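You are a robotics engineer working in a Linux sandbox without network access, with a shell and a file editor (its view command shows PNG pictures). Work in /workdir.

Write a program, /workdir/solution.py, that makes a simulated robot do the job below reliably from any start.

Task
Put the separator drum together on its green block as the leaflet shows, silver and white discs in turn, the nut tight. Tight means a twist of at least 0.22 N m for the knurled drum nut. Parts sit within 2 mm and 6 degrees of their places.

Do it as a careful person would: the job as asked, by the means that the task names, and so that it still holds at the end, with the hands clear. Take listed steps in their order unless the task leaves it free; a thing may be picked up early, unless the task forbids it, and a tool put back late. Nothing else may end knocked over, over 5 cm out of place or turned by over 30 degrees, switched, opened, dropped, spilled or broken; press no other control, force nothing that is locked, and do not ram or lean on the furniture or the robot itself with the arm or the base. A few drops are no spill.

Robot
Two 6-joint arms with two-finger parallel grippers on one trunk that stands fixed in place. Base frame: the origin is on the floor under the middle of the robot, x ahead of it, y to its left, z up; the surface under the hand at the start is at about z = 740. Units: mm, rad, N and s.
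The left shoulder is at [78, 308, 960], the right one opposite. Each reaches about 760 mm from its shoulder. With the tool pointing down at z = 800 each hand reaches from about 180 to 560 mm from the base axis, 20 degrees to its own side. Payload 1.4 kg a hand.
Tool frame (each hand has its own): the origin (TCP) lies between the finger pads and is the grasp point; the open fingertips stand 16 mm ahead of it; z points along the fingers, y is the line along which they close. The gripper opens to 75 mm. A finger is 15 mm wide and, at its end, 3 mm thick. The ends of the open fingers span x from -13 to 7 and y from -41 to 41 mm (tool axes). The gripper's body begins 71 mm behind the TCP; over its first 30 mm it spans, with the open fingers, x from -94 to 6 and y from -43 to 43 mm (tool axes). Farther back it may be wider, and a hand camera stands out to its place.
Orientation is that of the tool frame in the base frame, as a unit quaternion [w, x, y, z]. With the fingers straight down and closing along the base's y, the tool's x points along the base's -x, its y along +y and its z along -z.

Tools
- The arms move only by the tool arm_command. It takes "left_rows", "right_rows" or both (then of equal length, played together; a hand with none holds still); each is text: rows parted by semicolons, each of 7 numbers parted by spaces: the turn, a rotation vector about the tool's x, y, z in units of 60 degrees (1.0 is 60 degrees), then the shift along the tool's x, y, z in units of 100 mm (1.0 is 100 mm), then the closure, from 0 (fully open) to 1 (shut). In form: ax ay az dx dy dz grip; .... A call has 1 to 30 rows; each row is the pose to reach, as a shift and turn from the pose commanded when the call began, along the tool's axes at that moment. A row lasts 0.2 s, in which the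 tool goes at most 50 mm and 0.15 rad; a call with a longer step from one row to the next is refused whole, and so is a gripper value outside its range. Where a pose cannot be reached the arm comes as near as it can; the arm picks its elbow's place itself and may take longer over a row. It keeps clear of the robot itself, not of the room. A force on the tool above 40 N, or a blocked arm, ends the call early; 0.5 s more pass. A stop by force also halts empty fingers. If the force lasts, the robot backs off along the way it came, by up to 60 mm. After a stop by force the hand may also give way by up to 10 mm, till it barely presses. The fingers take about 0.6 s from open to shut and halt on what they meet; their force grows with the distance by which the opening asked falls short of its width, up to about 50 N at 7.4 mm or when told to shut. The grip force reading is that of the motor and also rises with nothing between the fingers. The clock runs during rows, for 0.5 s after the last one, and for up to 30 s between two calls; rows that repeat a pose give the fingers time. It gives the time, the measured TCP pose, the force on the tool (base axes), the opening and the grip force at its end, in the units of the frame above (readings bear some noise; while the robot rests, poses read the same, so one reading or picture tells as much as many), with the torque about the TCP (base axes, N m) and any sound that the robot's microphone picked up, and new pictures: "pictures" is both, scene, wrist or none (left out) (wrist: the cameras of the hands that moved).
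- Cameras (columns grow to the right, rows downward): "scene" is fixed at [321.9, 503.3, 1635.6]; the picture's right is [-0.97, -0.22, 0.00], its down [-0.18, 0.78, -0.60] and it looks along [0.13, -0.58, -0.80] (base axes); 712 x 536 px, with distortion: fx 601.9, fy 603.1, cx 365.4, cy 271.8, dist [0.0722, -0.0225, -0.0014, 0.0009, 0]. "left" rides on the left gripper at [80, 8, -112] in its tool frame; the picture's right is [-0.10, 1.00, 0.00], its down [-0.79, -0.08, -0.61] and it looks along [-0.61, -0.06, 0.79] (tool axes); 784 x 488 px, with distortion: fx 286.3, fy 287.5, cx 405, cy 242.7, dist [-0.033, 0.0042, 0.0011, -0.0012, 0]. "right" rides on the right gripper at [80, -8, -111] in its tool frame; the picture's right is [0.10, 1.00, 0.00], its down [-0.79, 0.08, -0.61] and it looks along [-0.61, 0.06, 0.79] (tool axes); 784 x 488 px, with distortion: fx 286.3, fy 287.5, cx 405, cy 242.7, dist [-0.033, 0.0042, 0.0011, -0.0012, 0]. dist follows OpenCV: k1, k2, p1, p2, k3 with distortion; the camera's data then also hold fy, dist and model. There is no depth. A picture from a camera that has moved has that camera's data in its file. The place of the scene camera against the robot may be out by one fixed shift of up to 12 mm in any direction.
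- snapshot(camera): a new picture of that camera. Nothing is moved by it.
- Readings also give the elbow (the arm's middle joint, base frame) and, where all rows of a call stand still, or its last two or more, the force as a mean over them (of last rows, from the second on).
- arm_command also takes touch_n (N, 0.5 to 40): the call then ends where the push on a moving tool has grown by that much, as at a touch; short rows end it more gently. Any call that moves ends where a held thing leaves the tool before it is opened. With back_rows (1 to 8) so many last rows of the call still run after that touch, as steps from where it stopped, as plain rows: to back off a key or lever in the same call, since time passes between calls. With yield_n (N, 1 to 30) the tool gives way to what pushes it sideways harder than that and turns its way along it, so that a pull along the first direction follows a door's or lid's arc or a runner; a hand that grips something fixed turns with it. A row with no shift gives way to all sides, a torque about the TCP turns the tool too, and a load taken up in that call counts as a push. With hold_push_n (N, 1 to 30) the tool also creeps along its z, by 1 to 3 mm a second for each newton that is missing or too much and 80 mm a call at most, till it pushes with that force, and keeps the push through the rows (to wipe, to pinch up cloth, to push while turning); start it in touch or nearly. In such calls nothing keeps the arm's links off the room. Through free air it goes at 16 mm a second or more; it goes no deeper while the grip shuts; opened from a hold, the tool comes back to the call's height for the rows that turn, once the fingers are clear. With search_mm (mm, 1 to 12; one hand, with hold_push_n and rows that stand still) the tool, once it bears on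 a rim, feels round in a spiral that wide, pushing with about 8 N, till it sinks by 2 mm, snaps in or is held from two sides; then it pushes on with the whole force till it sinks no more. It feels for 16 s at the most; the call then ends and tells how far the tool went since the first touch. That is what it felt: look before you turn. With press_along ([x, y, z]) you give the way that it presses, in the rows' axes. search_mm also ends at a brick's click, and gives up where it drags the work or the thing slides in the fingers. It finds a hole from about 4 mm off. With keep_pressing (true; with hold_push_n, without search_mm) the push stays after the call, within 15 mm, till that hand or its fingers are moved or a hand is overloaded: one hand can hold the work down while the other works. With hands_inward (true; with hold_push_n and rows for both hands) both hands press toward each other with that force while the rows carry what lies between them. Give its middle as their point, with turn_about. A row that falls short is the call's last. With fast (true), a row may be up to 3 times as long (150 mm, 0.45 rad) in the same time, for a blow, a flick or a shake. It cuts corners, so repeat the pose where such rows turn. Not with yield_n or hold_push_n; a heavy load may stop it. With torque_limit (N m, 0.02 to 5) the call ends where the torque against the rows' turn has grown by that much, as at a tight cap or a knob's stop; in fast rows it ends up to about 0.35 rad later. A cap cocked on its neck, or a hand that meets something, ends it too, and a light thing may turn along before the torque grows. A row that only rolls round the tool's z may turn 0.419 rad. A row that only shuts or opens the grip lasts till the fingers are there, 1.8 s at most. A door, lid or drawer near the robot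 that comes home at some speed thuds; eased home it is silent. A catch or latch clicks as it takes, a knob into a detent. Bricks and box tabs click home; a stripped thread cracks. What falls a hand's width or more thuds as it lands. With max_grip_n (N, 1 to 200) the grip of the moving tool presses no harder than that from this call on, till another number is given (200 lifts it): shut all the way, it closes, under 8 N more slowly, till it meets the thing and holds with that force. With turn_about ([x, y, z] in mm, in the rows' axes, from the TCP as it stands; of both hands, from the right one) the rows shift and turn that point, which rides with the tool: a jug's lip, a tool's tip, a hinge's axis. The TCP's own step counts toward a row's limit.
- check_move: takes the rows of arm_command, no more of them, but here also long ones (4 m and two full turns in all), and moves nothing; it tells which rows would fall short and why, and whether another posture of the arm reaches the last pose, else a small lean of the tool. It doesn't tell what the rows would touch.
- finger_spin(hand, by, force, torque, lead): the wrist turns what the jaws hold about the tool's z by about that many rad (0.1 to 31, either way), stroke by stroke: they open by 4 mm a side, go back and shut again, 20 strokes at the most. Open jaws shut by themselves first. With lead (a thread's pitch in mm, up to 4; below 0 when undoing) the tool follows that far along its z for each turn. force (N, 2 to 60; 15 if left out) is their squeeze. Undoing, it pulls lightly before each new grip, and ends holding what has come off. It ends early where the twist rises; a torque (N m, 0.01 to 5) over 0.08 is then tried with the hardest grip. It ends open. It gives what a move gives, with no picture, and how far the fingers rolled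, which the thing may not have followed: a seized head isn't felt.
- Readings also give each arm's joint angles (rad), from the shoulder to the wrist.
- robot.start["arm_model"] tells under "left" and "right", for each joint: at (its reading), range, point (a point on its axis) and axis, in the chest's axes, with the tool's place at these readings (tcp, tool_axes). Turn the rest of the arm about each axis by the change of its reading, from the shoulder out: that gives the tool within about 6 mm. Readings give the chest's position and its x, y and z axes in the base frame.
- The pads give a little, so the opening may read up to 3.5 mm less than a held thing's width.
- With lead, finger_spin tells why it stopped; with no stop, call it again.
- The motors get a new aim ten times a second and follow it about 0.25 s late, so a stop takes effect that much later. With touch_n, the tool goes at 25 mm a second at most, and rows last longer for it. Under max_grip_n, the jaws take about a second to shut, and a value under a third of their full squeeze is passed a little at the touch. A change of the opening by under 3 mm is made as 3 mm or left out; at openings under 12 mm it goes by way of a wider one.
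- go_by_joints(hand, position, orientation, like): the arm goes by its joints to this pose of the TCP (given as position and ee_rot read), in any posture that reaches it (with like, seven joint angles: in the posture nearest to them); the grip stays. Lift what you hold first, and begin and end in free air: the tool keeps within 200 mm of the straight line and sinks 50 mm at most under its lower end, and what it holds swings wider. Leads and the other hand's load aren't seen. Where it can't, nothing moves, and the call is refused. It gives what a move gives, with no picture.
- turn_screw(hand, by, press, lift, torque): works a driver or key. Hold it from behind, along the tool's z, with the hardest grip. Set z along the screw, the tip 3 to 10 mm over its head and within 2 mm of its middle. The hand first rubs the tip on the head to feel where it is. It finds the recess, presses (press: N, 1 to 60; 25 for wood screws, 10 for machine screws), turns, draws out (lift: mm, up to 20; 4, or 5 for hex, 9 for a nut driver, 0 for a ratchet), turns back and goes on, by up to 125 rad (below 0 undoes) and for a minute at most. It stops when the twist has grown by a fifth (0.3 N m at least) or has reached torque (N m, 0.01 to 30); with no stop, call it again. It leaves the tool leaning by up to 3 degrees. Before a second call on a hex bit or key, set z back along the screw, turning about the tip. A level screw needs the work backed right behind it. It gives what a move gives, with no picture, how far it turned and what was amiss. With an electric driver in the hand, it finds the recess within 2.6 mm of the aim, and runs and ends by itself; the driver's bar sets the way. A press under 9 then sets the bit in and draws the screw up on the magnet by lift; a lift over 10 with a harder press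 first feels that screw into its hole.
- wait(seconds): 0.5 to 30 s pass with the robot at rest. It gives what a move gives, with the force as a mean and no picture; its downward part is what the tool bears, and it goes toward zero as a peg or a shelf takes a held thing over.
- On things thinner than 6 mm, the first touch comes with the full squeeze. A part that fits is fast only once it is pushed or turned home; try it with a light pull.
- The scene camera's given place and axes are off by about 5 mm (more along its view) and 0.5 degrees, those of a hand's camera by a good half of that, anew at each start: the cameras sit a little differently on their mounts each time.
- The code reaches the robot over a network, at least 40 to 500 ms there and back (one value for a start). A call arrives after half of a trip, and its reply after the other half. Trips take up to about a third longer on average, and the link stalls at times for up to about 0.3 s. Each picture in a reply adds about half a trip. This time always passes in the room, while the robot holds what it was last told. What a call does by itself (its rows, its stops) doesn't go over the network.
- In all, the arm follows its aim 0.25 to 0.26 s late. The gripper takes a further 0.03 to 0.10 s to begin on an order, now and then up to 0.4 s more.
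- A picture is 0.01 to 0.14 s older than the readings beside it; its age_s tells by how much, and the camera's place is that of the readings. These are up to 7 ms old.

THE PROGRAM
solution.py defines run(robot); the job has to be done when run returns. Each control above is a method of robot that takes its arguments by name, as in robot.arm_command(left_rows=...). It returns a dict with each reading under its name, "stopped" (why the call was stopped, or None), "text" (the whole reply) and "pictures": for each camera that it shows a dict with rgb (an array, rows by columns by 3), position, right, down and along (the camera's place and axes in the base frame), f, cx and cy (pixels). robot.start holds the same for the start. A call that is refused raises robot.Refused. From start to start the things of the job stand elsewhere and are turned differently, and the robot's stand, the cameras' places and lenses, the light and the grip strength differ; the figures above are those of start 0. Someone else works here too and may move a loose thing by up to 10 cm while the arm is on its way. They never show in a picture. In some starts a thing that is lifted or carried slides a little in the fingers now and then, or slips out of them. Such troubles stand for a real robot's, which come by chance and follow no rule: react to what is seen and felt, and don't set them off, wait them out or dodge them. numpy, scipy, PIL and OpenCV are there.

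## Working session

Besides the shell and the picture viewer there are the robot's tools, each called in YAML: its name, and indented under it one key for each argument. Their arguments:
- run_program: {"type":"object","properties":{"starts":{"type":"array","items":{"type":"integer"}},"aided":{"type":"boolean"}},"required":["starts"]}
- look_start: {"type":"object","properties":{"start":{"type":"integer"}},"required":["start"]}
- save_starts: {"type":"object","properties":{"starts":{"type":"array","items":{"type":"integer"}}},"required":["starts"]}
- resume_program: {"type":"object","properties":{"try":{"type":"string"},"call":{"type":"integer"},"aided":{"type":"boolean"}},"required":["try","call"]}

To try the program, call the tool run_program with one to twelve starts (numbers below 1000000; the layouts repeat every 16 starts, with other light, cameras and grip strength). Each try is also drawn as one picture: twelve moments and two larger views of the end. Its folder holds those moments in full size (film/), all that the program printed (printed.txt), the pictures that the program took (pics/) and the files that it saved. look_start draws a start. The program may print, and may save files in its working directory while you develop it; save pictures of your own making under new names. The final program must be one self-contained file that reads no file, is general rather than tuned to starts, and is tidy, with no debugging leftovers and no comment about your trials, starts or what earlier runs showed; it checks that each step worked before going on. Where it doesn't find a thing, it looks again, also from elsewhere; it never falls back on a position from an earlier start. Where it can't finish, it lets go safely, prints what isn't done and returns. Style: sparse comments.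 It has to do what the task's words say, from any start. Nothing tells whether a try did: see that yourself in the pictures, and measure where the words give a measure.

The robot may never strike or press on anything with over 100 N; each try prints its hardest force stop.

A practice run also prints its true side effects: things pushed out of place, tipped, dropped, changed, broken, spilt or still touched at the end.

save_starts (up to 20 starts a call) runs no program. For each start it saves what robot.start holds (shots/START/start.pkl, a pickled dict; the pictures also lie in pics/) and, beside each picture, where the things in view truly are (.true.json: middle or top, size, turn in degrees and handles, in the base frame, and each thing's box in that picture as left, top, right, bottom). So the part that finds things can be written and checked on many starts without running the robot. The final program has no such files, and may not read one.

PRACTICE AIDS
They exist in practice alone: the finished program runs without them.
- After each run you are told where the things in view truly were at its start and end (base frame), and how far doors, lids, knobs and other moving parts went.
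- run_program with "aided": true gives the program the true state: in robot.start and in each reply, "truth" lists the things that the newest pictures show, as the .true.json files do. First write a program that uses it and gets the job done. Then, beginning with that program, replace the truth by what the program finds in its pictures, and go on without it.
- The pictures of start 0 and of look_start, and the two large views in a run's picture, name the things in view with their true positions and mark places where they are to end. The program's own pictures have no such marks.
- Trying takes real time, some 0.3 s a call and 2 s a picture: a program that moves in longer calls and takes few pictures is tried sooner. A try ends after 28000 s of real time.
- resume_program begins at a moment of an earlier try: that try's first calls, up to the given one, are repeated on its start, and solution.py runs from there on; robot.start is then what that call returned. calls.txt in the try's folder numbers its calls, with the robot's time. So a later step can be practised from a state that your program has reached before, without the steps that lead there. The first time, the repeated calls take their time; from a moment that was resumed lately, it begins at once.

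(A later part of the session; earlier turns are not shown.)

```bash
cd /workdir && ls && wc -l src/*.py && cat mk.sh
```

```text
D.pkl
__pycache__
an_id.py
an_id2.py
ba.py
base.py
blk.pkl
blk.py
cal1.pkl
cal1.py
cal2.pkl
cal2.py
cal3.py
cal4.py
dev.py
e1.py
e2.py
e3.py
e4.py
ed.py
ev.sh
he.py
kin.py
lib0.py
mk.sh
mont.py
old
pics
plot.py
rp.py
rp2.py
runs
shots
show.py
sm.sh
solution.py
src
start0
t1.py
t10.py
t11.py
t12.py
t13.py
t2.py
t3.py
t4.py
t5.py
t6.py
t7.py
t8.py
t9.py
tq.py
tr.py
v
vt.py
x1.py
x2.py
x3.py
x3lib.py
x4.py
x5.py
xshort.py
  132 src/a_arm.py
  289 src/b_vision.py
  291 src/c_world.py
  228 src/d_hand.py
  593 src/e_job.py
   10 src/f_run.py
   72 src/old_a_arm.py
  174 src/old_b_vision.py
   56 src/t_arm.py
  120 src/x_dev.py
 1965 total
# mk.sh [file | RUN/ckN.pkl] : dev build;  mk.sh final : plain build
cd /workdir; cat src/a_arm.py src/b_vision.py src/c_world.py src/d_hand.py src/e_job.py src/f_run.py > solution.py
case "$1" in final) ;; *.pkl) cat src/x_dev.py >> solution.py; echo "run = resumed('$1')" >> solution.py;; *) cat src/x_dev.py $1 >> solution.py;; esac
python3 -m py_compile solution.py
```

```bash
cd /workdir && cat src/a_arm.py
```

```text
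"""Assembles the separator drum: hand cameras fit the parts' edges, a Kalman filter ties arms and parts together."""
from collections import namedtuple
from contextlib import suppress
from functools import cache

import cv2
import numpy as np
from scipy.linalg import block_diag
from scipy.spatial.transform import Rotation

UP = np.array([0.0, 0.0, 1.0])
JOINTS = [0, 1, 3, 4, 5, 6]


class Trouble(Exception):
    pass


# ---------------------------------------------------------------- geometry

def rot(vector):
    return cv2.Rodrigues(np.asarray(vector, float))[0]


def rotvec(matrix):
    return Rotation.from_matrix(matrix).as_rotvec()


def turn(degrees):
    return rot(UP * np.radians(degrees))


def norm(v):
    return np.linalg.norm(v, axis=-1)


def unit(v):
    return v / np.maximum(norm(v), 1e-9)[..., None]


def wrap(degrees, period=360):
    return (degrees + period / 2) % period - period / 2


def bearing(v):
    return np.degrees(np.arctan2(v[1], v[0]))


def tool_axes(heading, pitch):
    """Fingers down, their tips leaning by pitch toward heading (degrees)."""
    return turn(heading) @ rot([0, -np.radians(pitch), 0]) @ np.diag([-1.0, 1.0, -1.0])


class Pose:
    def __init__(self, R, p):
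        self.R, self.p = np.array(R, float), np.array(p, float)

    def __matmul__(self, other):
        return Pose(self.R @ other.R, self.R @ other.p + self.p)

    def __add__(self, shift):
        return Pose(self.R, self.p + shift)

    def inverse(self):
        return Pose(self.R.T, -self.R.T @ self.p)

    def out(self, points):
        return points @ self.R.T + self.p

    def into(self, points):
        return (points - self.p) @ self.R

    def nudged(self, step):
        """Shifted by step[:3] and turned about its own origin by step[3:]."""
        return Pose(rot(step[3:]) @ self.R, self.p + step[:3])

    def minus(self, other):
        return np.r_[self.p - other.p, rotvec(self.R @ other.R.T)]

    @property
    def tilt(self):
        return np.degrees(np.arccos(np.clip(self.R[2, 2], -1, 1)))

    @property
    def yaw(self):
        return bearing(self.R[:, 1]) - 90


def upright(p, yaw=0.0):
    return Pose(turn(yaw), p)


class Chain:
    def __init__(self, start, side):
        model = start["arm_model"][side]
        origin, axes = np.array(start["chest position"]), np.array(start["chest axes"])
        self.at = np.array(model["at"])[JOINTS]
        self.limits = np.array(model["range"])[JOINTS]
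        self.points = np.array(model["point"])[JOINTS] @ axes + origin
        self.axes = unit(np.array(model["axis"])[JOINTS] @ axes)
        self.tcp = np.array(model["tcp"]) @ axes + origin
        self.tool = rot(rotvec((np.array(model["tool_axes"]) @ axes).T))

    def forward(self, q):
        """The tool's pose and its Jacobian."""
        R, t, axes, points = np.eye(3), np.zeros(3), [], []
        for axis, point, angle in zip(self.axes, self.points, q - self.at):
            axes.append(R @ axis)
            points.append(R @ point + t)
            step = rot(axis * angle)
            R, t = R @ step, t + R @ (point - step @ point)
        p, axes = R @ self.tcp + t, np.array(axes)
        return Pose(R @ self.tool, p), np.vstack([np.cross(axes, p - np.array(points)).T, axes.T])

    def inverse(self, goal, q):
        q, weight = q.copy(), np.array([1, 1, 1, 200, 200, 200.0])
        for _ in range(25):
            pose, J = self.forward(q)
            error = goal.minus(pose) * weight
            if np.abs(error).max() < 0.005:
                return q
            J = J * weight[:, None]
            step = np.linalg.solve(J.T @ J + 4 * np.eye(6), J.T @ error)
            q += step * min(1, 0.4 / np.abs(step).max())
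        return None

    def room(self, q):
        """The least angle by which q stays within the joints' ranges and short of a stretched elbow."""
        if q is None:
            return -1.0
        return min((q[2] - 0.3) / 2, np.min(q - self.limits[:, 0]), np.min(self.limits[:, 1] - q))
```

```bash
cd /workdir && cat src/e_job.py src/f_run.py
```

```text
# ---------------------------------------------------------------- handling

# low: the fingertips' height on the part; aside: their distance from its axis; gape: the opening on the way there
Grip = namedtuple("Grip", "low aside width gape squeeze pitches")
PITCHES = (20, 15, 25, 30, 35, 40, 45)
GRIPS = {BOTTOM: Grip(38, 0, 12.4, 55, 200, PITCHES[3:]), RING: Grip(2.3, 27.5, 4, 16, 20, PITCHES[2:]),
         HOLDER: Grip(24, 0, 18, 55, 25, PITCHES), DISC: Grip(-6, 0, 48, 70, 25, PITCHES),
         CONE: Grip(-6, 0, 48, 70, 25, PITCHES), COVER: Grip(14, 0, 59, 75, 40, PITCHES),
         NUT: Grip(3.5, 0, 34, 56, 30, PITCHES)}
CLEAR = 868.0
CORNER = TIP + [6.5, 0, 0]
STATIONS = [("right", 400, -270, 20), ("left", 400, 230, 20), ("right", 420, -80, 20), ("left", 420, 60, 20),
            ("right", 480, -170, 25), ("right", 340, -400, 15), ("left", 340, 380, 15), ("right", 480, -370, 25),
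            ("left", 480, 330, 25), ("right", 300, -170, 5), ("left", 300, 130, 5)]


def hand_at(point, heading, pitch, local=TIP):
    """The hand's pose with a point of its own, the middle between its fingertips, at the point."""
    R = tool_axes(heading, pitch)
    return Pose(R, point - R @ local)


def grasp_pose(kind, pose, heading, pitch, rise=0.0):
    """The hand's pose on a part at the pose, or by rise over it."""
    grip, lean = GRIPS[kind], rot(np.cross(UP, pose.R[:, 2]))
    return Pose(lean, pose.p) @ hand_at(turn(heading) @ [0, -grip.aside, grip.low + rise], heading, pitch)


def carrying(arm, point, heading):
    """The hand's pose that holds its part upright with its base at the point."""
    axis = arm.held.local.R[:, 2]
    side = unit(np.array([0, 1, 0]) - axis * axis[1])
    R = turn(heading) @ np.array([np.cross(side, axis), side, axis])
    return Pose(R, point - R @ arm.held.local.p)


def raised(arm):
    """The hand's pose, lifted till it and its part pass over everything."""
    return arm.pose + UP * headroom(arm, arm.pose)


def headroom(arm, pose):
    lowest = pose.out(TIP)[2] - 3
    return max(0, CLEAR - (min(lowest, (pose @ arm.held.local).p[2]) if arm.held else lowest))


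def hand_points(opening):
    camera = np.array([(x, y, z) for x in (64, 96) for y in (-24, 0, 24) for z in (-96, -128)], float)
    body = np.array([(x, y, -71) for x in (6, -44, -94) for y in (-46, -15, 15, 46)], float)
    return np.vstack([*hand_hulls(opening)[:-1], camera, body])


def cheapest(options, effort):
    """Of options (cost, ...), the one for which cost and effort add up to least, or None."""
    best, least = None, np.inf
    for cost, *option in sorted(options, key=lambda option: option[0]):
        if cost < least and (cost := cost + effort(*option)) < least:
            best, least = option, cost
    return best


class Hands:
    """Looks for parts, takes them and brings them onto a base."""

    def __init__(self, robot):
        self.world = World()
        self.arms = {side: Arm(robot, side, self.world.belief) for side in ("right", "left")}

    def other(self, arm):
        return self.arms["left" if arm.side == "right" else "right"]

    def look(self, arm, *focus):
        arm.send([arm.aim], pictures="wrist")
        self.other(arm).read(arm.reply)
        self.check_grips()
        held = [each.held for each in self.arms.values() if each.held]
        for thing in self.world.things:
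            if not thing.fitted:
                thing.loosen([0.15, 0.05, 0.15, 0.003, 0.008, 0.003] if thing in held else [0.1, 0.1, 0, 0, 0, 0.001])
        self.world.belief.loosen(arm.index[12:18], np.full(6, 0.0005))
        view = arm.view(arm.reply["pictures"][arm.side])
        view.blank(self.other(arm).hulls(), 5)
        self.world.observe(view, arm.lens, [*held, *focus])
        return view

    def check_grips(self):
        for arm in self.arms.values():
            if arm.held and arm.opening < 0.4 * GRIPS[arm.held.kind].width:
                part, arm.held = arm.held, None
                self.world.forget(part)
                raise Trouble(f"the {part.name} is not in the fingers")

    def confirm(self, arm, *things):
        """Looks at things, and gives up their place if neither they nor what they stand on or bear is there."""
        root = things[0].root
        self.look(arm, root, *things)
        if not any(each.seen for each in [root, *self.world.riders(root)]):
            self.world.forget(root)
            raise Trouble(f"the {root.name} is not where it was")

    def viewpoints(self, thing):
        """Poses from which to look for a thing: round its last place first, then all over the table."""
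        if thing.pose.p.any():
            for back, pitch in ((70, 20), (20, 10), (130, 25)):
                for arm in sorted(self.arms.values(), key=lambda arm: norm(thing.pose.p - arm.chain.points[0])):
                    heading = arm.heading(thing.pose.p)
                    yield arm, hand_at(np.r_[thing.pose.p[:2], 880] - turn(heading) @ [back, 0, 0], heading, pitch)
        for side, x, y, pitch in STATIONS:
            place = np.array([x, y, 905.0])
            yield self.arms[side], hand_at(place, 0.5 * self.arms[side].heading(place), pitch)

    def find(self, kind):
        """Makes sure that all things of a kind are found."""
        for again in (False, True):
            for arm, pose in self.viewpoints((self.world.missing(kind) or self.world.parts[kind])[0]):
                if not self.world.missing(kind):
                    return
                if arm.held or arm.solve(pose) is None:
                    continue
                self.travel(arm, pose, FULLY_OPEN)
                view = self.look(arm)
                for each in filter(self.world.missing, KINDS):
                    self.world.discover(view, arm.lens, each, again or self.world.missing(each)[0].pose.p.any())
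        if self.world.missing(kind):
            raise Trouble(f"a {kind.name} is nowhere to be seen")

    def park(self, arm):
        place = np.array([310, 390 if arm.side == "left" else -390, 930.0])
        if norm(arm.pose.out(TIP) - place) > 30:
            arm.move(raised(arm), hand_at(place, arm.heading(place), 10), speed=40)

    def travel(self, arm, goal, opening=None, beside=False):
        """Goes up, across and down to the goal; the other hand makes way unless it is to stay beside."""
        other, way = self.other(arm), goal.p - arm.pose.p
        nearest = arm.pose.p + way * np.clip((other.pose.p - arm.pose.p) @ way / (way @ way + 1), 0, 1)
        if not beside and norm(other.pose.p - nearest) < 260:
            self.park(other)
        over = goal + UP * headroom(arm, goal)
        if opening and abs(opening - arm.opening) > 3:
            arm.move(raised(arm), speed=25)
            arm.set_opening(opening)
        arm.move(raised(arm), over, goal, speed=25 if arm.held else 40)

    def effort(self, arm, pose, opening, own=None):
        """What a pose costs in reach and nearness to things other than own and what that bears."""
        if any(arm.solve(pose + UP * rise, 0.08) is None for rise in (0, headroom(arm, pose))):
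            return np.inf
        points, gap = pose.out(hand_points(opening)), 10.0
        for thing in self.world.things:
            if thing.root is not own and thing is not arm.held:
                local = thing.pose.into(points)
                radius = np.where((thing.kind is BOTTOM) & (local[:, 2] > 30), 7, thing.shape.radius)
                gap = min(gap, np.maximum(norm(local[:, :2]) - radius, local[:, 2] - thing.shape.height).min())
        return 4 * (10 - gap) + norm(pose.p - arm.chain.points[0]) / 20

    def watch(self, arm, place, nearest, beside=False):
        """Brings the hand's camera almost level with a place, if there is room."""
        facing = arm.heading(place)
        post = cheapest([(back / 5 + abs(swing) + rise, hand_at(place + turn(facing + swing) @ [-back, 0, rise], facing + swing, 48))
                         for back in nearest + np.array([0, 20, 45, 75]) for swing in (0, 15, -15) for rise in (3, 18)],
                        lambda pose: self.effort(arm, pose, FULLY_OPEN))
        if post:
            self.travel(arm, post[0], FULLY_OPEN, beside)
        return post is not None

    def plan(self, things, onward):
        """One of the things, and the arm, heading and pitch to take it with; onward prices what follows."""
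        def effort(thing, arm, heading, pitch):
            pose = grasp_pose(thing.kind, thing.pose, heading, pitch)
            cost = self.effort(arm, pose, grip.gape, thing.root)
            return cost + onward(arm, heading, pitch) if cost < np.inf else cost

        grip = GRIPS[things[0].kind]
        best = cheapest([(3 * rank + abs(swing) / 6, thing, arm, arm.heading(thing.pose.p) + swing, pitch)
                         for thing in things for arm in self.arms.values() for rank, pitch in enumerate(grip.pitches)
                         for swing in (0, 15, -15, 30, -30, 50, -50, 70, -70)], effort)
        if not best:
            raise Trouble(f"the {things[0].name} is out of reach")
        return best

    def approach(self, arm, thing, heading, pitch):
        grip = GRIPS[thing.kind]
        self.travel(arm, grasp_pose(thing.kind, thing.pose, heading, pitch, max(thing.shape.height - grip.low + 14, 38)), grip.gape)
        self.confirm(arm, thing)
        arm.move(grasp_pose(thing.kind, thing.pose, heading, pitch, 12), speed=12)
        self.confirm(arm, thing)

    def take(self, arm, thing, heading, pitch):
        grip, goal = GRIPS[thing.kind], grasp_pose(thing.kind, thing.pose, heading, pitch)
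        arm.move(goal, speed=6)
        arm.dip(TIP, goal.out(TIP)[2], 1.0 if thing.kind is RING else 2.5)
        arm.set_opening(0, grip.squeeze)
        thing.home, arm.held = thing.home if thing.fitted else (thing.pose.p, heading), thing
        thing.hand_to(arm)
        thing.local.p[1] = grip.aside
        thing.loosen([1, 1, 1, 0.03, 0.05, 0.03])
        self.check_grips()
        arm.move(arm.pose + UP * 30, speed=8)
        self.look(arm)

    def line_up(self, arm, base, pose_at, local, target, within, gap=5.0):
        """Hovers so that the shoulder alone would bring a point of the hand to the target; all three are functions."""
        placed = False
        for _ in range(5):
            miss = arm.miss(local(), target())
            if not placed or miss > 3.5 or not -3 < arm.pose.out(local())[2] - target()[2] - gap < 6:
                arc = about(arm.J, target() - arm.pose.p)[:3, 1]
                arm.move(pose_at(target() + arc / arc[2] * gap), speed=10)
                placed, miss = True, arm.miss(local(), target())
            elif miss < 1.3 * within:
                break
            if miss < 3.5:
                arm.trim(local(), target(), within)
            self.confirm(arm, base)

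    def descend(self, arm, base, heading, mouth, spot, within, depth=0.0):
        """Lines a point on the held part's axis up with a spot of the base; tells whether it sank by depth past that."""
        part = arm.held
        self.line_up(arm, base, lambda point: carrying(arm, point - UP * mouth, heading),
                     lambda: part.local.out(UP * mouth), lambda: base.pose.out(spot), within)
        level = base.pose.out(spot)[2] - depth
        if not arm.dip(part.local.out(UP * mouth), level - 1, 2.5) and depth:
            arm.shake(0.04)
        return part.pose.out(UP * mouth)[2] < level + 1.5

    def enter(self, arm, base, heading, mouth, post, within, depth=5.0):
        """Puts the held part's mouth over a post of the base, trying round about where it bears on the rim."""
        for aside, angle in ((0, 0), (1.5, 180), (1.5, 0), (1.5, 120), (1.5, 300), (1.5, 60), (1.5, 240)):
            spot = turn(heading + angle - base.pose.yaw) @ [aside, 0, post]
            if self.descend(arm, base, heading, mouth, spot, within, depth):
                return
            arm.held.loosen([0.7, 0.3, 0.7, 0.01, 0.03, 0.01])
            base.loosen([0.5, 0.5, 0.05, 0.005 * base.fitted, 0.005 * base.fitted, 0])
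        raise Trouble(f"the {arm.held.name} does not go on")

    def lower(self, arm, base, heading, height):
        """Lets the held part down the base's axis to the height, shaking it where it sticks."""
        part, shaken = arm.held, 0
        while (left := base.pose.into(part.pose.p)[2] - height) > 2 and shaken < 3:
            step = min(left, 20)
            arm.move(carrying(arm, base.pose.out(UP * (height + left - step)), heading), speed=8)
            if base.pose.into(part.pose.p)[2] - height > max(2, left - 0.5 * step):
                arm.shake(0.04)
                shaken += 1

    def let_go(self, arm):
        part, arm.held = arm.held, None
        arm.set_opening(1.3 * GRIPS[part.kind].width + 4)
        return part

    def put_back(self, arm):
        part, (place, heading) = arm.held, arm.held.home
        self.travel(arm, carrying(arm, place + UP * 25, heading))
        self.look(arm)
        arm.move(carrying(arm, place, heading), speed=6)
        arm.dip(part.local.p, place[2], 1.0)
        self.let_go(arm).hand_to(None)
        part.loosen([1.5, 1.5, 1.5, 0.03, 0.03, 0.01])
        arm.move(raised(arm), speed=15)


# ---------------------------------------------------------------- the job

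RIM, SOCKET, SPINDLE, TUBE, OVERHEAD = 24.0, 16.4, 88.7, 67.3, 112.0
SEATS = {BOTTOM: SOCKET, RING: 14.1, HOLDER: 17.0, DISC: 20.0, CONE: 48.0, COVER: 17.9, NUT: 76.0}
# the height of the bore that has to find a post, the top of that post, the aim's tolerance, the drop at the end
MOUTHS = {HOLDER: (0, SPINDLE, 0.45, 0), DISC: (10, TUBE, 0.8, 6), CONE: (10, TUBE, 0.8, 6), COVER: (49, SPINDLE, 0.8, 1)}
COLOURS = ["silver", "white", "silver", "white", "silver", "white", "silver"]
DISC_STEP, THREAD, TIGHT = 4.0, 1.75, 0.4


def foot_scores(view, bottom):
    """For each degree of the foot's turn against the bottom's frame, how well its corners fit the picture."""
    scores = []
    for yaw in range(90):
        pose = (bottom.seen.pose if bottom.seen else bottom.pose) @ upright([0, 0, 0], yaw)
        points, tangents, _ = view.outline(FOOT, pose, [(bottom.shape, pose)])
        offset, strength = view.edge_near(*view.trace(pose.out(points), tangents @ pose.R.T), 1.5)
        match, post = strength * np.exp(-(offset / 0.8) ** 2), np.abs(tangents[:, 2]) > 0.5
        scores.append(match[post].sum() / 15 + 0.5 * match[~post].sum() / max(len(match), 1))
    return np.array(scores)


class Job(Hands):
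    def __init__(self, robot):
        super().__init__(robot)
        self.block, self.bottom, self.ring, self.cover, self.nut = (
            self.world.parts[kind][0] for kind in (BLOCK, BOTTOM, RING, COVER, NUT))
        self.foot_known, self.unseated, self.done = False, None, []

    def steps(self):
        discs = [(f"{colour} disc {i + 1}", self.fit_part, DISC, i) for i, colour in enumerate(COLOURS)]
        return [("drum bottom", self.fit_bottom), ("sealing ring", self.fit_ring), ("disc holder", self.fit_part, HOLDER),
                *discs, ("red cone", self.fit_part, CONE), ("drum cover", self.fit_part, COVER),
                ("drum nut", self.start_nut), ("tightening", self.tighten_nut)]

    def assemble(self):
        for name, step, *details in self.steps():
            if name not in self.done:
                self.persist(step, details)
                self.done.append(name)

    def persist(self, step, details):
        """Each step takes up its work from wherever a trouble has left it."""
        for tries_left in reversed(range(8)):
            try:
                self.check_grips()
                self.find(BLOCK)
                return step(*details)
            except Trouble as trouble:
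                print(f"{trouble}{'; trying again' if tries_left else ''}")
                if not tries_left:
                    raise

    def finish(self):
        for arm in self.arms.values():
            for _ in range(3):
                with suppress(Trouble):
                    if arm.held:
                        self.put_back(arm)
                    self.park(arm)
                    break

    def stance(self, arm, pose_for, opening):
        """The best heading at the drum for the hand's pose, a function of it, and its cost."""
        straight = arm.heading(self.block.pose.p)
        return min((self.effort(arm, pose_for(straight + swing), opening, self.block) + abs(swing) / 6, straight + swing)
                   for swing in (0, 20, -20))

    def fetch(self, kind, seat, choose=None, onward=None):
        """The arm that holds a part of the kind; one is taken if none does."""
        for arm in self.arms.values():
            if arm.held and arm.held.kind is kind:
                return arm

        @cache
        def at_drum(arm, pitch):
            return self.stance(arm, lambda heading: grasp_pose(kind, upright(seat), heading, pitch), GRIPS[kind].gape)[0]

        self.find(kind)
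        if self.unseated and self.unseated.fitted:
            choose = lambda: [self.unseated]
        choose = choose or (lambda: self.world.parts[kind])
        thing, arm, heading, pitch = self.plan(choose(), onward or (lambda arm, _, pitch: at_drum(arm, pitch)))
        self.approach(arm, thing, heading, pitch)
        if thing not in choose():
            raise Trouble(f"this {thing.name} has the other colour")
        self.unseated = None
        self.take(arm, thing, heading, pitch)
        return arm

    def bring(self, arm, base, seat, hover):
        """Carries the held part over the base; returns the heading in which it is to go on."""
        cost, heading = self.stance(arm, lambda heading: carrying(arm, base.pose.out(UP * seat), heading), arm.opening)
        if cost == np.inf:
            self.put_back(arm)
            raise Trouble("the drum is out of reach with this grip")
        self.travel(arm, carrying(arm, base.pose.out(UP * hover), heading))
        self.confirm(arm, base)
        return heading

    def release(self, arm, base, seat, doubts=(0.7, 0.7, 2, 0.02, 0.02, 0.001)):
        self.unseated = part = self.let_go(arm)
        part.reset(base, upright(UP * seat, part.pose.yaw - base.pose.yaw), doubts)
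        self.bottom.loosen([0.4, 0.4, 0.05, 0.002, 0.002, 0])
        arm.move(raised(arm), speed=15)

    def check_seat(self, arm, part, seat, play, slack=1.9):
        """Looks from above and, in doubt, from the side."""
        for again in (False, True):
            if again:
                part.loosen([1.5, 1.5, 3, 0.05, 0.05, 0])
                self.watch(arm, part.pose.p + UP * (part.shape.height / 2 + 35), 60)
            self.confirm(arm, part)
            if part.seen and abs(part.local.p[2] - seat) < slack and norm(part.local.p[:2]) < 2 + play and part.local.tilt < 2 * slack:
                part.pin(upright(UP * seat, part.local.yaw), [play, play, 0.3 if slack < 2 else slack, 0.005, 0.005, 1])
                self.unseated = None
                return
        if not part.seen and self.unseated:
            self.world.forget(part)
        raise Trouble(f"the {part.name} is not seated")

    # -- the bottom

    def read_foot(self, arm, heading):
        """The square foot shows only from the side, so the other hand watches while the bottom is turned."""
        watcher, bottom, place = self.other(arm), self.bottom, self.block.pose.p + UP * 85
        away = 1 if arm.side == "right" else -1
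        arm.move(carrying(arm, place, heading))
        if not self.watch(watcher, place, 105, beside=True):
            raise Trouble("the foot cannot be seen")
        scores = np.zeros(90)
        for count, swing in enumerate((0, 15, 30, 22, 7, -8, -16)):
            if swing:
                arm.move(carrying(arm, place, heading + away * swing))
            scores += foot_scores(self.look(watcher), bottom)
            rivals = np.abs(wrap(np.arange(90) - scores.argmax(), 90)) > 8
            if count >= 2 and scores.max() > scores[rivals].max() + 0.45:
                break
        bottom.local = bottom.local @ upright([0, 0, 0], scores.argmax())
        self.foot_known = True
        self.park(watcher)

    def fit_bottom(self):
        block, bottom = self.block, self.bottom
        self.foot_known &= bottom.found

        def squared(arm, heading, pose_for):
            """The heading, nearest to straight, that turns the foot square to the socket, and its cost."""
            straight = arm.heading(block.pose.p)
            swing = wrap(heading + block.pose.yaw - bottom.pose.yaw - straight, 90)
            return min((self.effort(arm, pose_for(straight + s), 12, block) + abs(s) / 6, straight + s)
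                       for s in (swing, swing - 90 * np.sign(swing)))

        def onward(arm, heading, pitch):
            def pose_for(heading):
                return grasp_pose(BOTTOM, upright(block.pose.out(UP * SOCKET)), heading, pitch)
            if self.foot_known:
                return squared(arm, heading, pose_for)[0]
            costs = [self.effort(arm, pose_for(arm.heading(block.pose.p) + swing), 12, block) for swing in (0, 45, -45)]
            return costs[0] + 10 * np.isinf(costs).sum()

        arm = self.fetch(BOTTOM, block.pose.out(UP * SOCKET), onward=onward)
        heading = self.bring(arm, block, SOCKET, 85)
        if not self.foot_known:
            self.read_foot(arm, heading)
        cost, heading = squared(arm, bearing(arm.pose.R[:, 1]) - 90, lambda h: carrying(arm, block.pose.out(UP * SOCKET), h))
        if cost == np.inf:
            self.put_back(arm)
            raise Trouble("the foot cannot be turned square with this grip")
        arm.move(carrying(arm, block.pose.out(UP * 50), heading))
        self.confirm(arm, block)
        self.foot_known = False
        self.enter(arm, block, heading, 0, RIM, 0.45, 4)
        self.lower(arm, block, heading, SOCKET - 1)
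        self.release(arm, block, SOCKET)
        self.check_seat(arm, bottom, SOCKET, 0.8)

    # -- the ring

    def fit_ring(self):
        """The ring is held by its wall and let go a little off the middle, to be nudged home from that side."""
        ring, bottom = self.ring, self.bottom
        if not ring.fitted:
            arm = self.fetch(RING, bottom.pose.out(UP * SEATS[RING]))
            heading = self.bring(arm, bottom, SEATS[RING], OVERHEAD)
            aside = turn(heading) @ [0, -1.5, 0] @ bottom.pose.R
            arm.move(carrying(arm, bottom.pose.out(aside + UP * 36), heading), speed=12)
            self.look(arm, bottom)
            height = 18 + max(0, ring.pose.p[2] - arm.pose.out(CORNER)[2])
            self.descend(arm, bottom, heading, 0, aside + UP * height, 0.5)
            self.release(arm, bottom, SEATS[RING])
            self.unseated = None
        self.centre_ring()

    def centre_ring(self):
        for tries_left in reversed(range(5)):
            if self.ring_seated():
                return
            if tries_left:
                self.nudge_ring()
        raise Trouble("the sealing ring is not seated")

    def ring_seated(self):
        """A ring that is off its middle rides on the boss, which lifts it and the cover."""
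        ring, bottom = self.ring, self.bottom
        parts = [part for part in (ring, self.cover) if part.fitted]
        for part in parts:
            part.reset(bottom, upright(UP * (SEATS[part.kind] + 1)), [1.5, 1.5, 1.5, 0.03, 0.03, 0.001])
        bottom.loosen([0.7, 0.7, 0.1, 0.003, 0.003, 0])
        sightings = 0
        for arm in sorted(self.arms.values(), key=lambda arm: norm(arm.pose.p - bottom.pose.p)):
            if not self.cover.fitted and sightings:
                break
            if self.watch(arm, bottom.pose.out(UP * (36 if self.cover.fitted else 60)), 60):
                self.confirm(arm, *parts)
                sightings += bool(parts[-1].seen)
        top = parts[-1].local
        if not sightings or top.p[2] > SEATS[parts[-1].kind] + 0.9 or top.tilt > 1.7 or norm(ring.local.p[:2]) > 2:
            return False
        for part in parts:
            part.pin(upright(UP * SEATS[part.kind]), [0.5, 0.5, 0.3, 0.005, 0.005, 1])
        return True

    def nudge_ring(self):
        """Straddles the drum off centre and closes, so that one finger pushes the ring's proud side in."""
        bottom = self.bottom
        proud = unit(sum(part.pose.p - bottom.pose.p for part in (self.ring, self.cover) if part.fitted) * [1, 1, 0])

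        def target(heading):
            side = turn(heading) @ [0, 1, 0]
            return bottom.pose.out(UP * 15.3) - 3.5 * side * np.sign(side @ proud) - turn(heading) @ [3, 0, 0]

        options = [(abs(swing) / 4 + pitch + abs(wrap(heading + 90 - bearing(proud), 180)), arm, heading, pitch)
                   for arm in self.arms.values() for pitch in (30, 35, 40, 45) for swing in range(-50, 51, 5)
                   for heading in [arm.heading(bottom.pose.p) + swing] if pitch > 30 or not self.nut.fitted]
        best = cheapest(options, lambda arm, heading, pitch: self.effort(
            arm, hand_at(target(heading), heading, pitch, CORNER), FULLY_OPEN, self.block))
        if not best:
            raise Trouble("the sealing ring is out of reach")
        arm, heading, pitch = best
        self.travel(arm, hand_at(target(heading) + UP * 70, heading, pitch, CORNER), FULLY_OPEN)
        self.confirm(arm, bottom)
        self.line_up(arm, bottom, lambda point: hand_at(point, heading, pitch, CORNER), lambda: CORNER, lambda: target(heading), 0.8, 7)
        arm.dip(CORNER, target(heading)[2], 0.6)
        arm.set_opening(64)
        arm.set_opening(FULLY_OPEN)
        arm.move(raised(arm), speed=15)

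    # -- the stack

    def discs(self, index):
        """The loose discs of the colour that comes at this place in the stack."""
        loose = [disc for disc in self.world.parts[DISC] if not disc.fitted]
        loose.sort(key=lambda disc: np.median(disc.streaks or [0.03]))
        whites = COLOURS[index:].count("white")
        return loose[:whites] if COLOURS[index] == "white" else loose[whites:]

    def fit_part(self, kind, index=0):
        bottom, seat, (mouth, post, within, drop) = self.bottom, SEATS[kind] + DISC_STEP * index, MOUTHS[kind]
        arm = self.fetch(kind, bottom.pose.out(UP * seat), (lambda: self.discs(index)) if kind is DISC else None)
        part, heading = arm.held, self.bring(arm, bottom, seat, OVERHEAD)
        if post - mouth < SPINDLE:
            self.lower(arm, bottom, heading, post - mouth + 14)
            self.look(arm, bottom)
        self.enter(arm, bottom, heading, mouth, post, within)
        self.lower(arm, bottom, heading, seat + drop)
        self.release(arm, bottom, seat)
        self.check_seat(arm, part, seat, 0.5)

    # -- the nut

    def start_nut(self):
        """The nut is let go just over the spindle, so that it finds the thread without jarring the drum."""
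        nut, bottom = self.nut, self.bottom
        arm = self.fetch(NUT, bottom.pose.out(UP * SEATS[NUT]))
        heading = self.bring(arm, bottom, SEATS[NUT], OVERHEAD)
        self.descend(arm, bottom, heading, 0, UP * (SPINDLE + 2), 0.35)
        self.release(arm, bottom, SPINDLE - 2)
        self.cover.loosen(self.cover.slip)
        self.check_seat(arm, nut, SPINDLE - 2, 1, 4)

    def tighten_nut(self):
        nut = self.nut
        self.centre_ring()

        def on_nut(heading):
            return grasp_pose(NUT, upright(self.bottom.pose.out(UP * nut.local.p[2])), heading, pitch, 0.5)

        options = [(pitch - swing, arm, pitch, swing) for arm in self.arms.values() for pitch in PITCHES[:1] + PITCHES[2:]
                   for swing in (45, 35, 25, 15)]
        best = cheapest(options, lambda arm, pitch, swing: max(self.effort(
            arm, grasp_pose(NUT, nut.pose, arm.heading(nut.pose.p) + s, pitch), 48, self.block) for s in (swing, -swing)))
        if not best:
            raise Trouble("the nut is out of reach")
        arm, pitch, swing = best
        straight = arm.heading(nut.pose.p)
        self.travel(arm, on_nut(straight) + UP * 25, 48)
        self.confirm(arm, nut)
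        arm.move(on_nut(straight), speed=8)
        arm.move(on_nut(straight + swing), speed=45)
        rows = int(swing / 3.7) + 1
        turning = straight + swing * np.r_[1 - (2 * np.arange(rows) + 1) / rows, -1]
        torques = []
        for stroke in range(int(9 * 180 / swing)):
            nut.local.p[2] -= THREAD * swing / 180
            arm.sweep(0, 20, map(on_nut, turning))
            torques.append(arm.torque())
            stiff = torques[-1] > np.median(torques) + 0.1
            arm.sweep(46, 200, map(on_nut, 2 * straight - turning))
            if stroke % 4 == 3 or stiff:
                nut.loosen([0.2, 0.2, 0.5, 0, 0, 0])
                self.confirm(arm, nut)
            if nut.local.p[2] < SEATS[NUT] + (2 if stiff else -0.5):
                break
        friction, twists = min(np.median(torques), 0.2), [0.0] * 4
        for _ in range(2):
            arm.move(on_nut(heading := straight + swing), speed=45)
            arm.set_opening(0)
            while sorted(twists)[-4] < TIGHT and heading > straight - swing:
                heading -= 2.5 if twists[-1] > 0.15 else 5
                arm.move(on_nut(heading), speed=5)
                twists.append(arm.torque() - friction)
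            arm.move(arm.pose)
            arm.set_opening(46)
            if sorted(twists)[-4] >= TIGHT:
                break
        arm.move(raised(arm), speed=15)
        self.check_seat(arm, nut, SEATS[NUT], 0.5)
        if sorted(twists)[-4] < 0.7 * TIGHT:
            raise Trouble("the nut is not tight")


def run(robot):
    job = Job(robot)
    try:
        job.assemble()
        print("The drum is together and its nut is tight.")
    except Trouble:
        print("Not done:", ", ".join(name for name, *_ in job.steps() if name not in job.done))
    job.finish()
```

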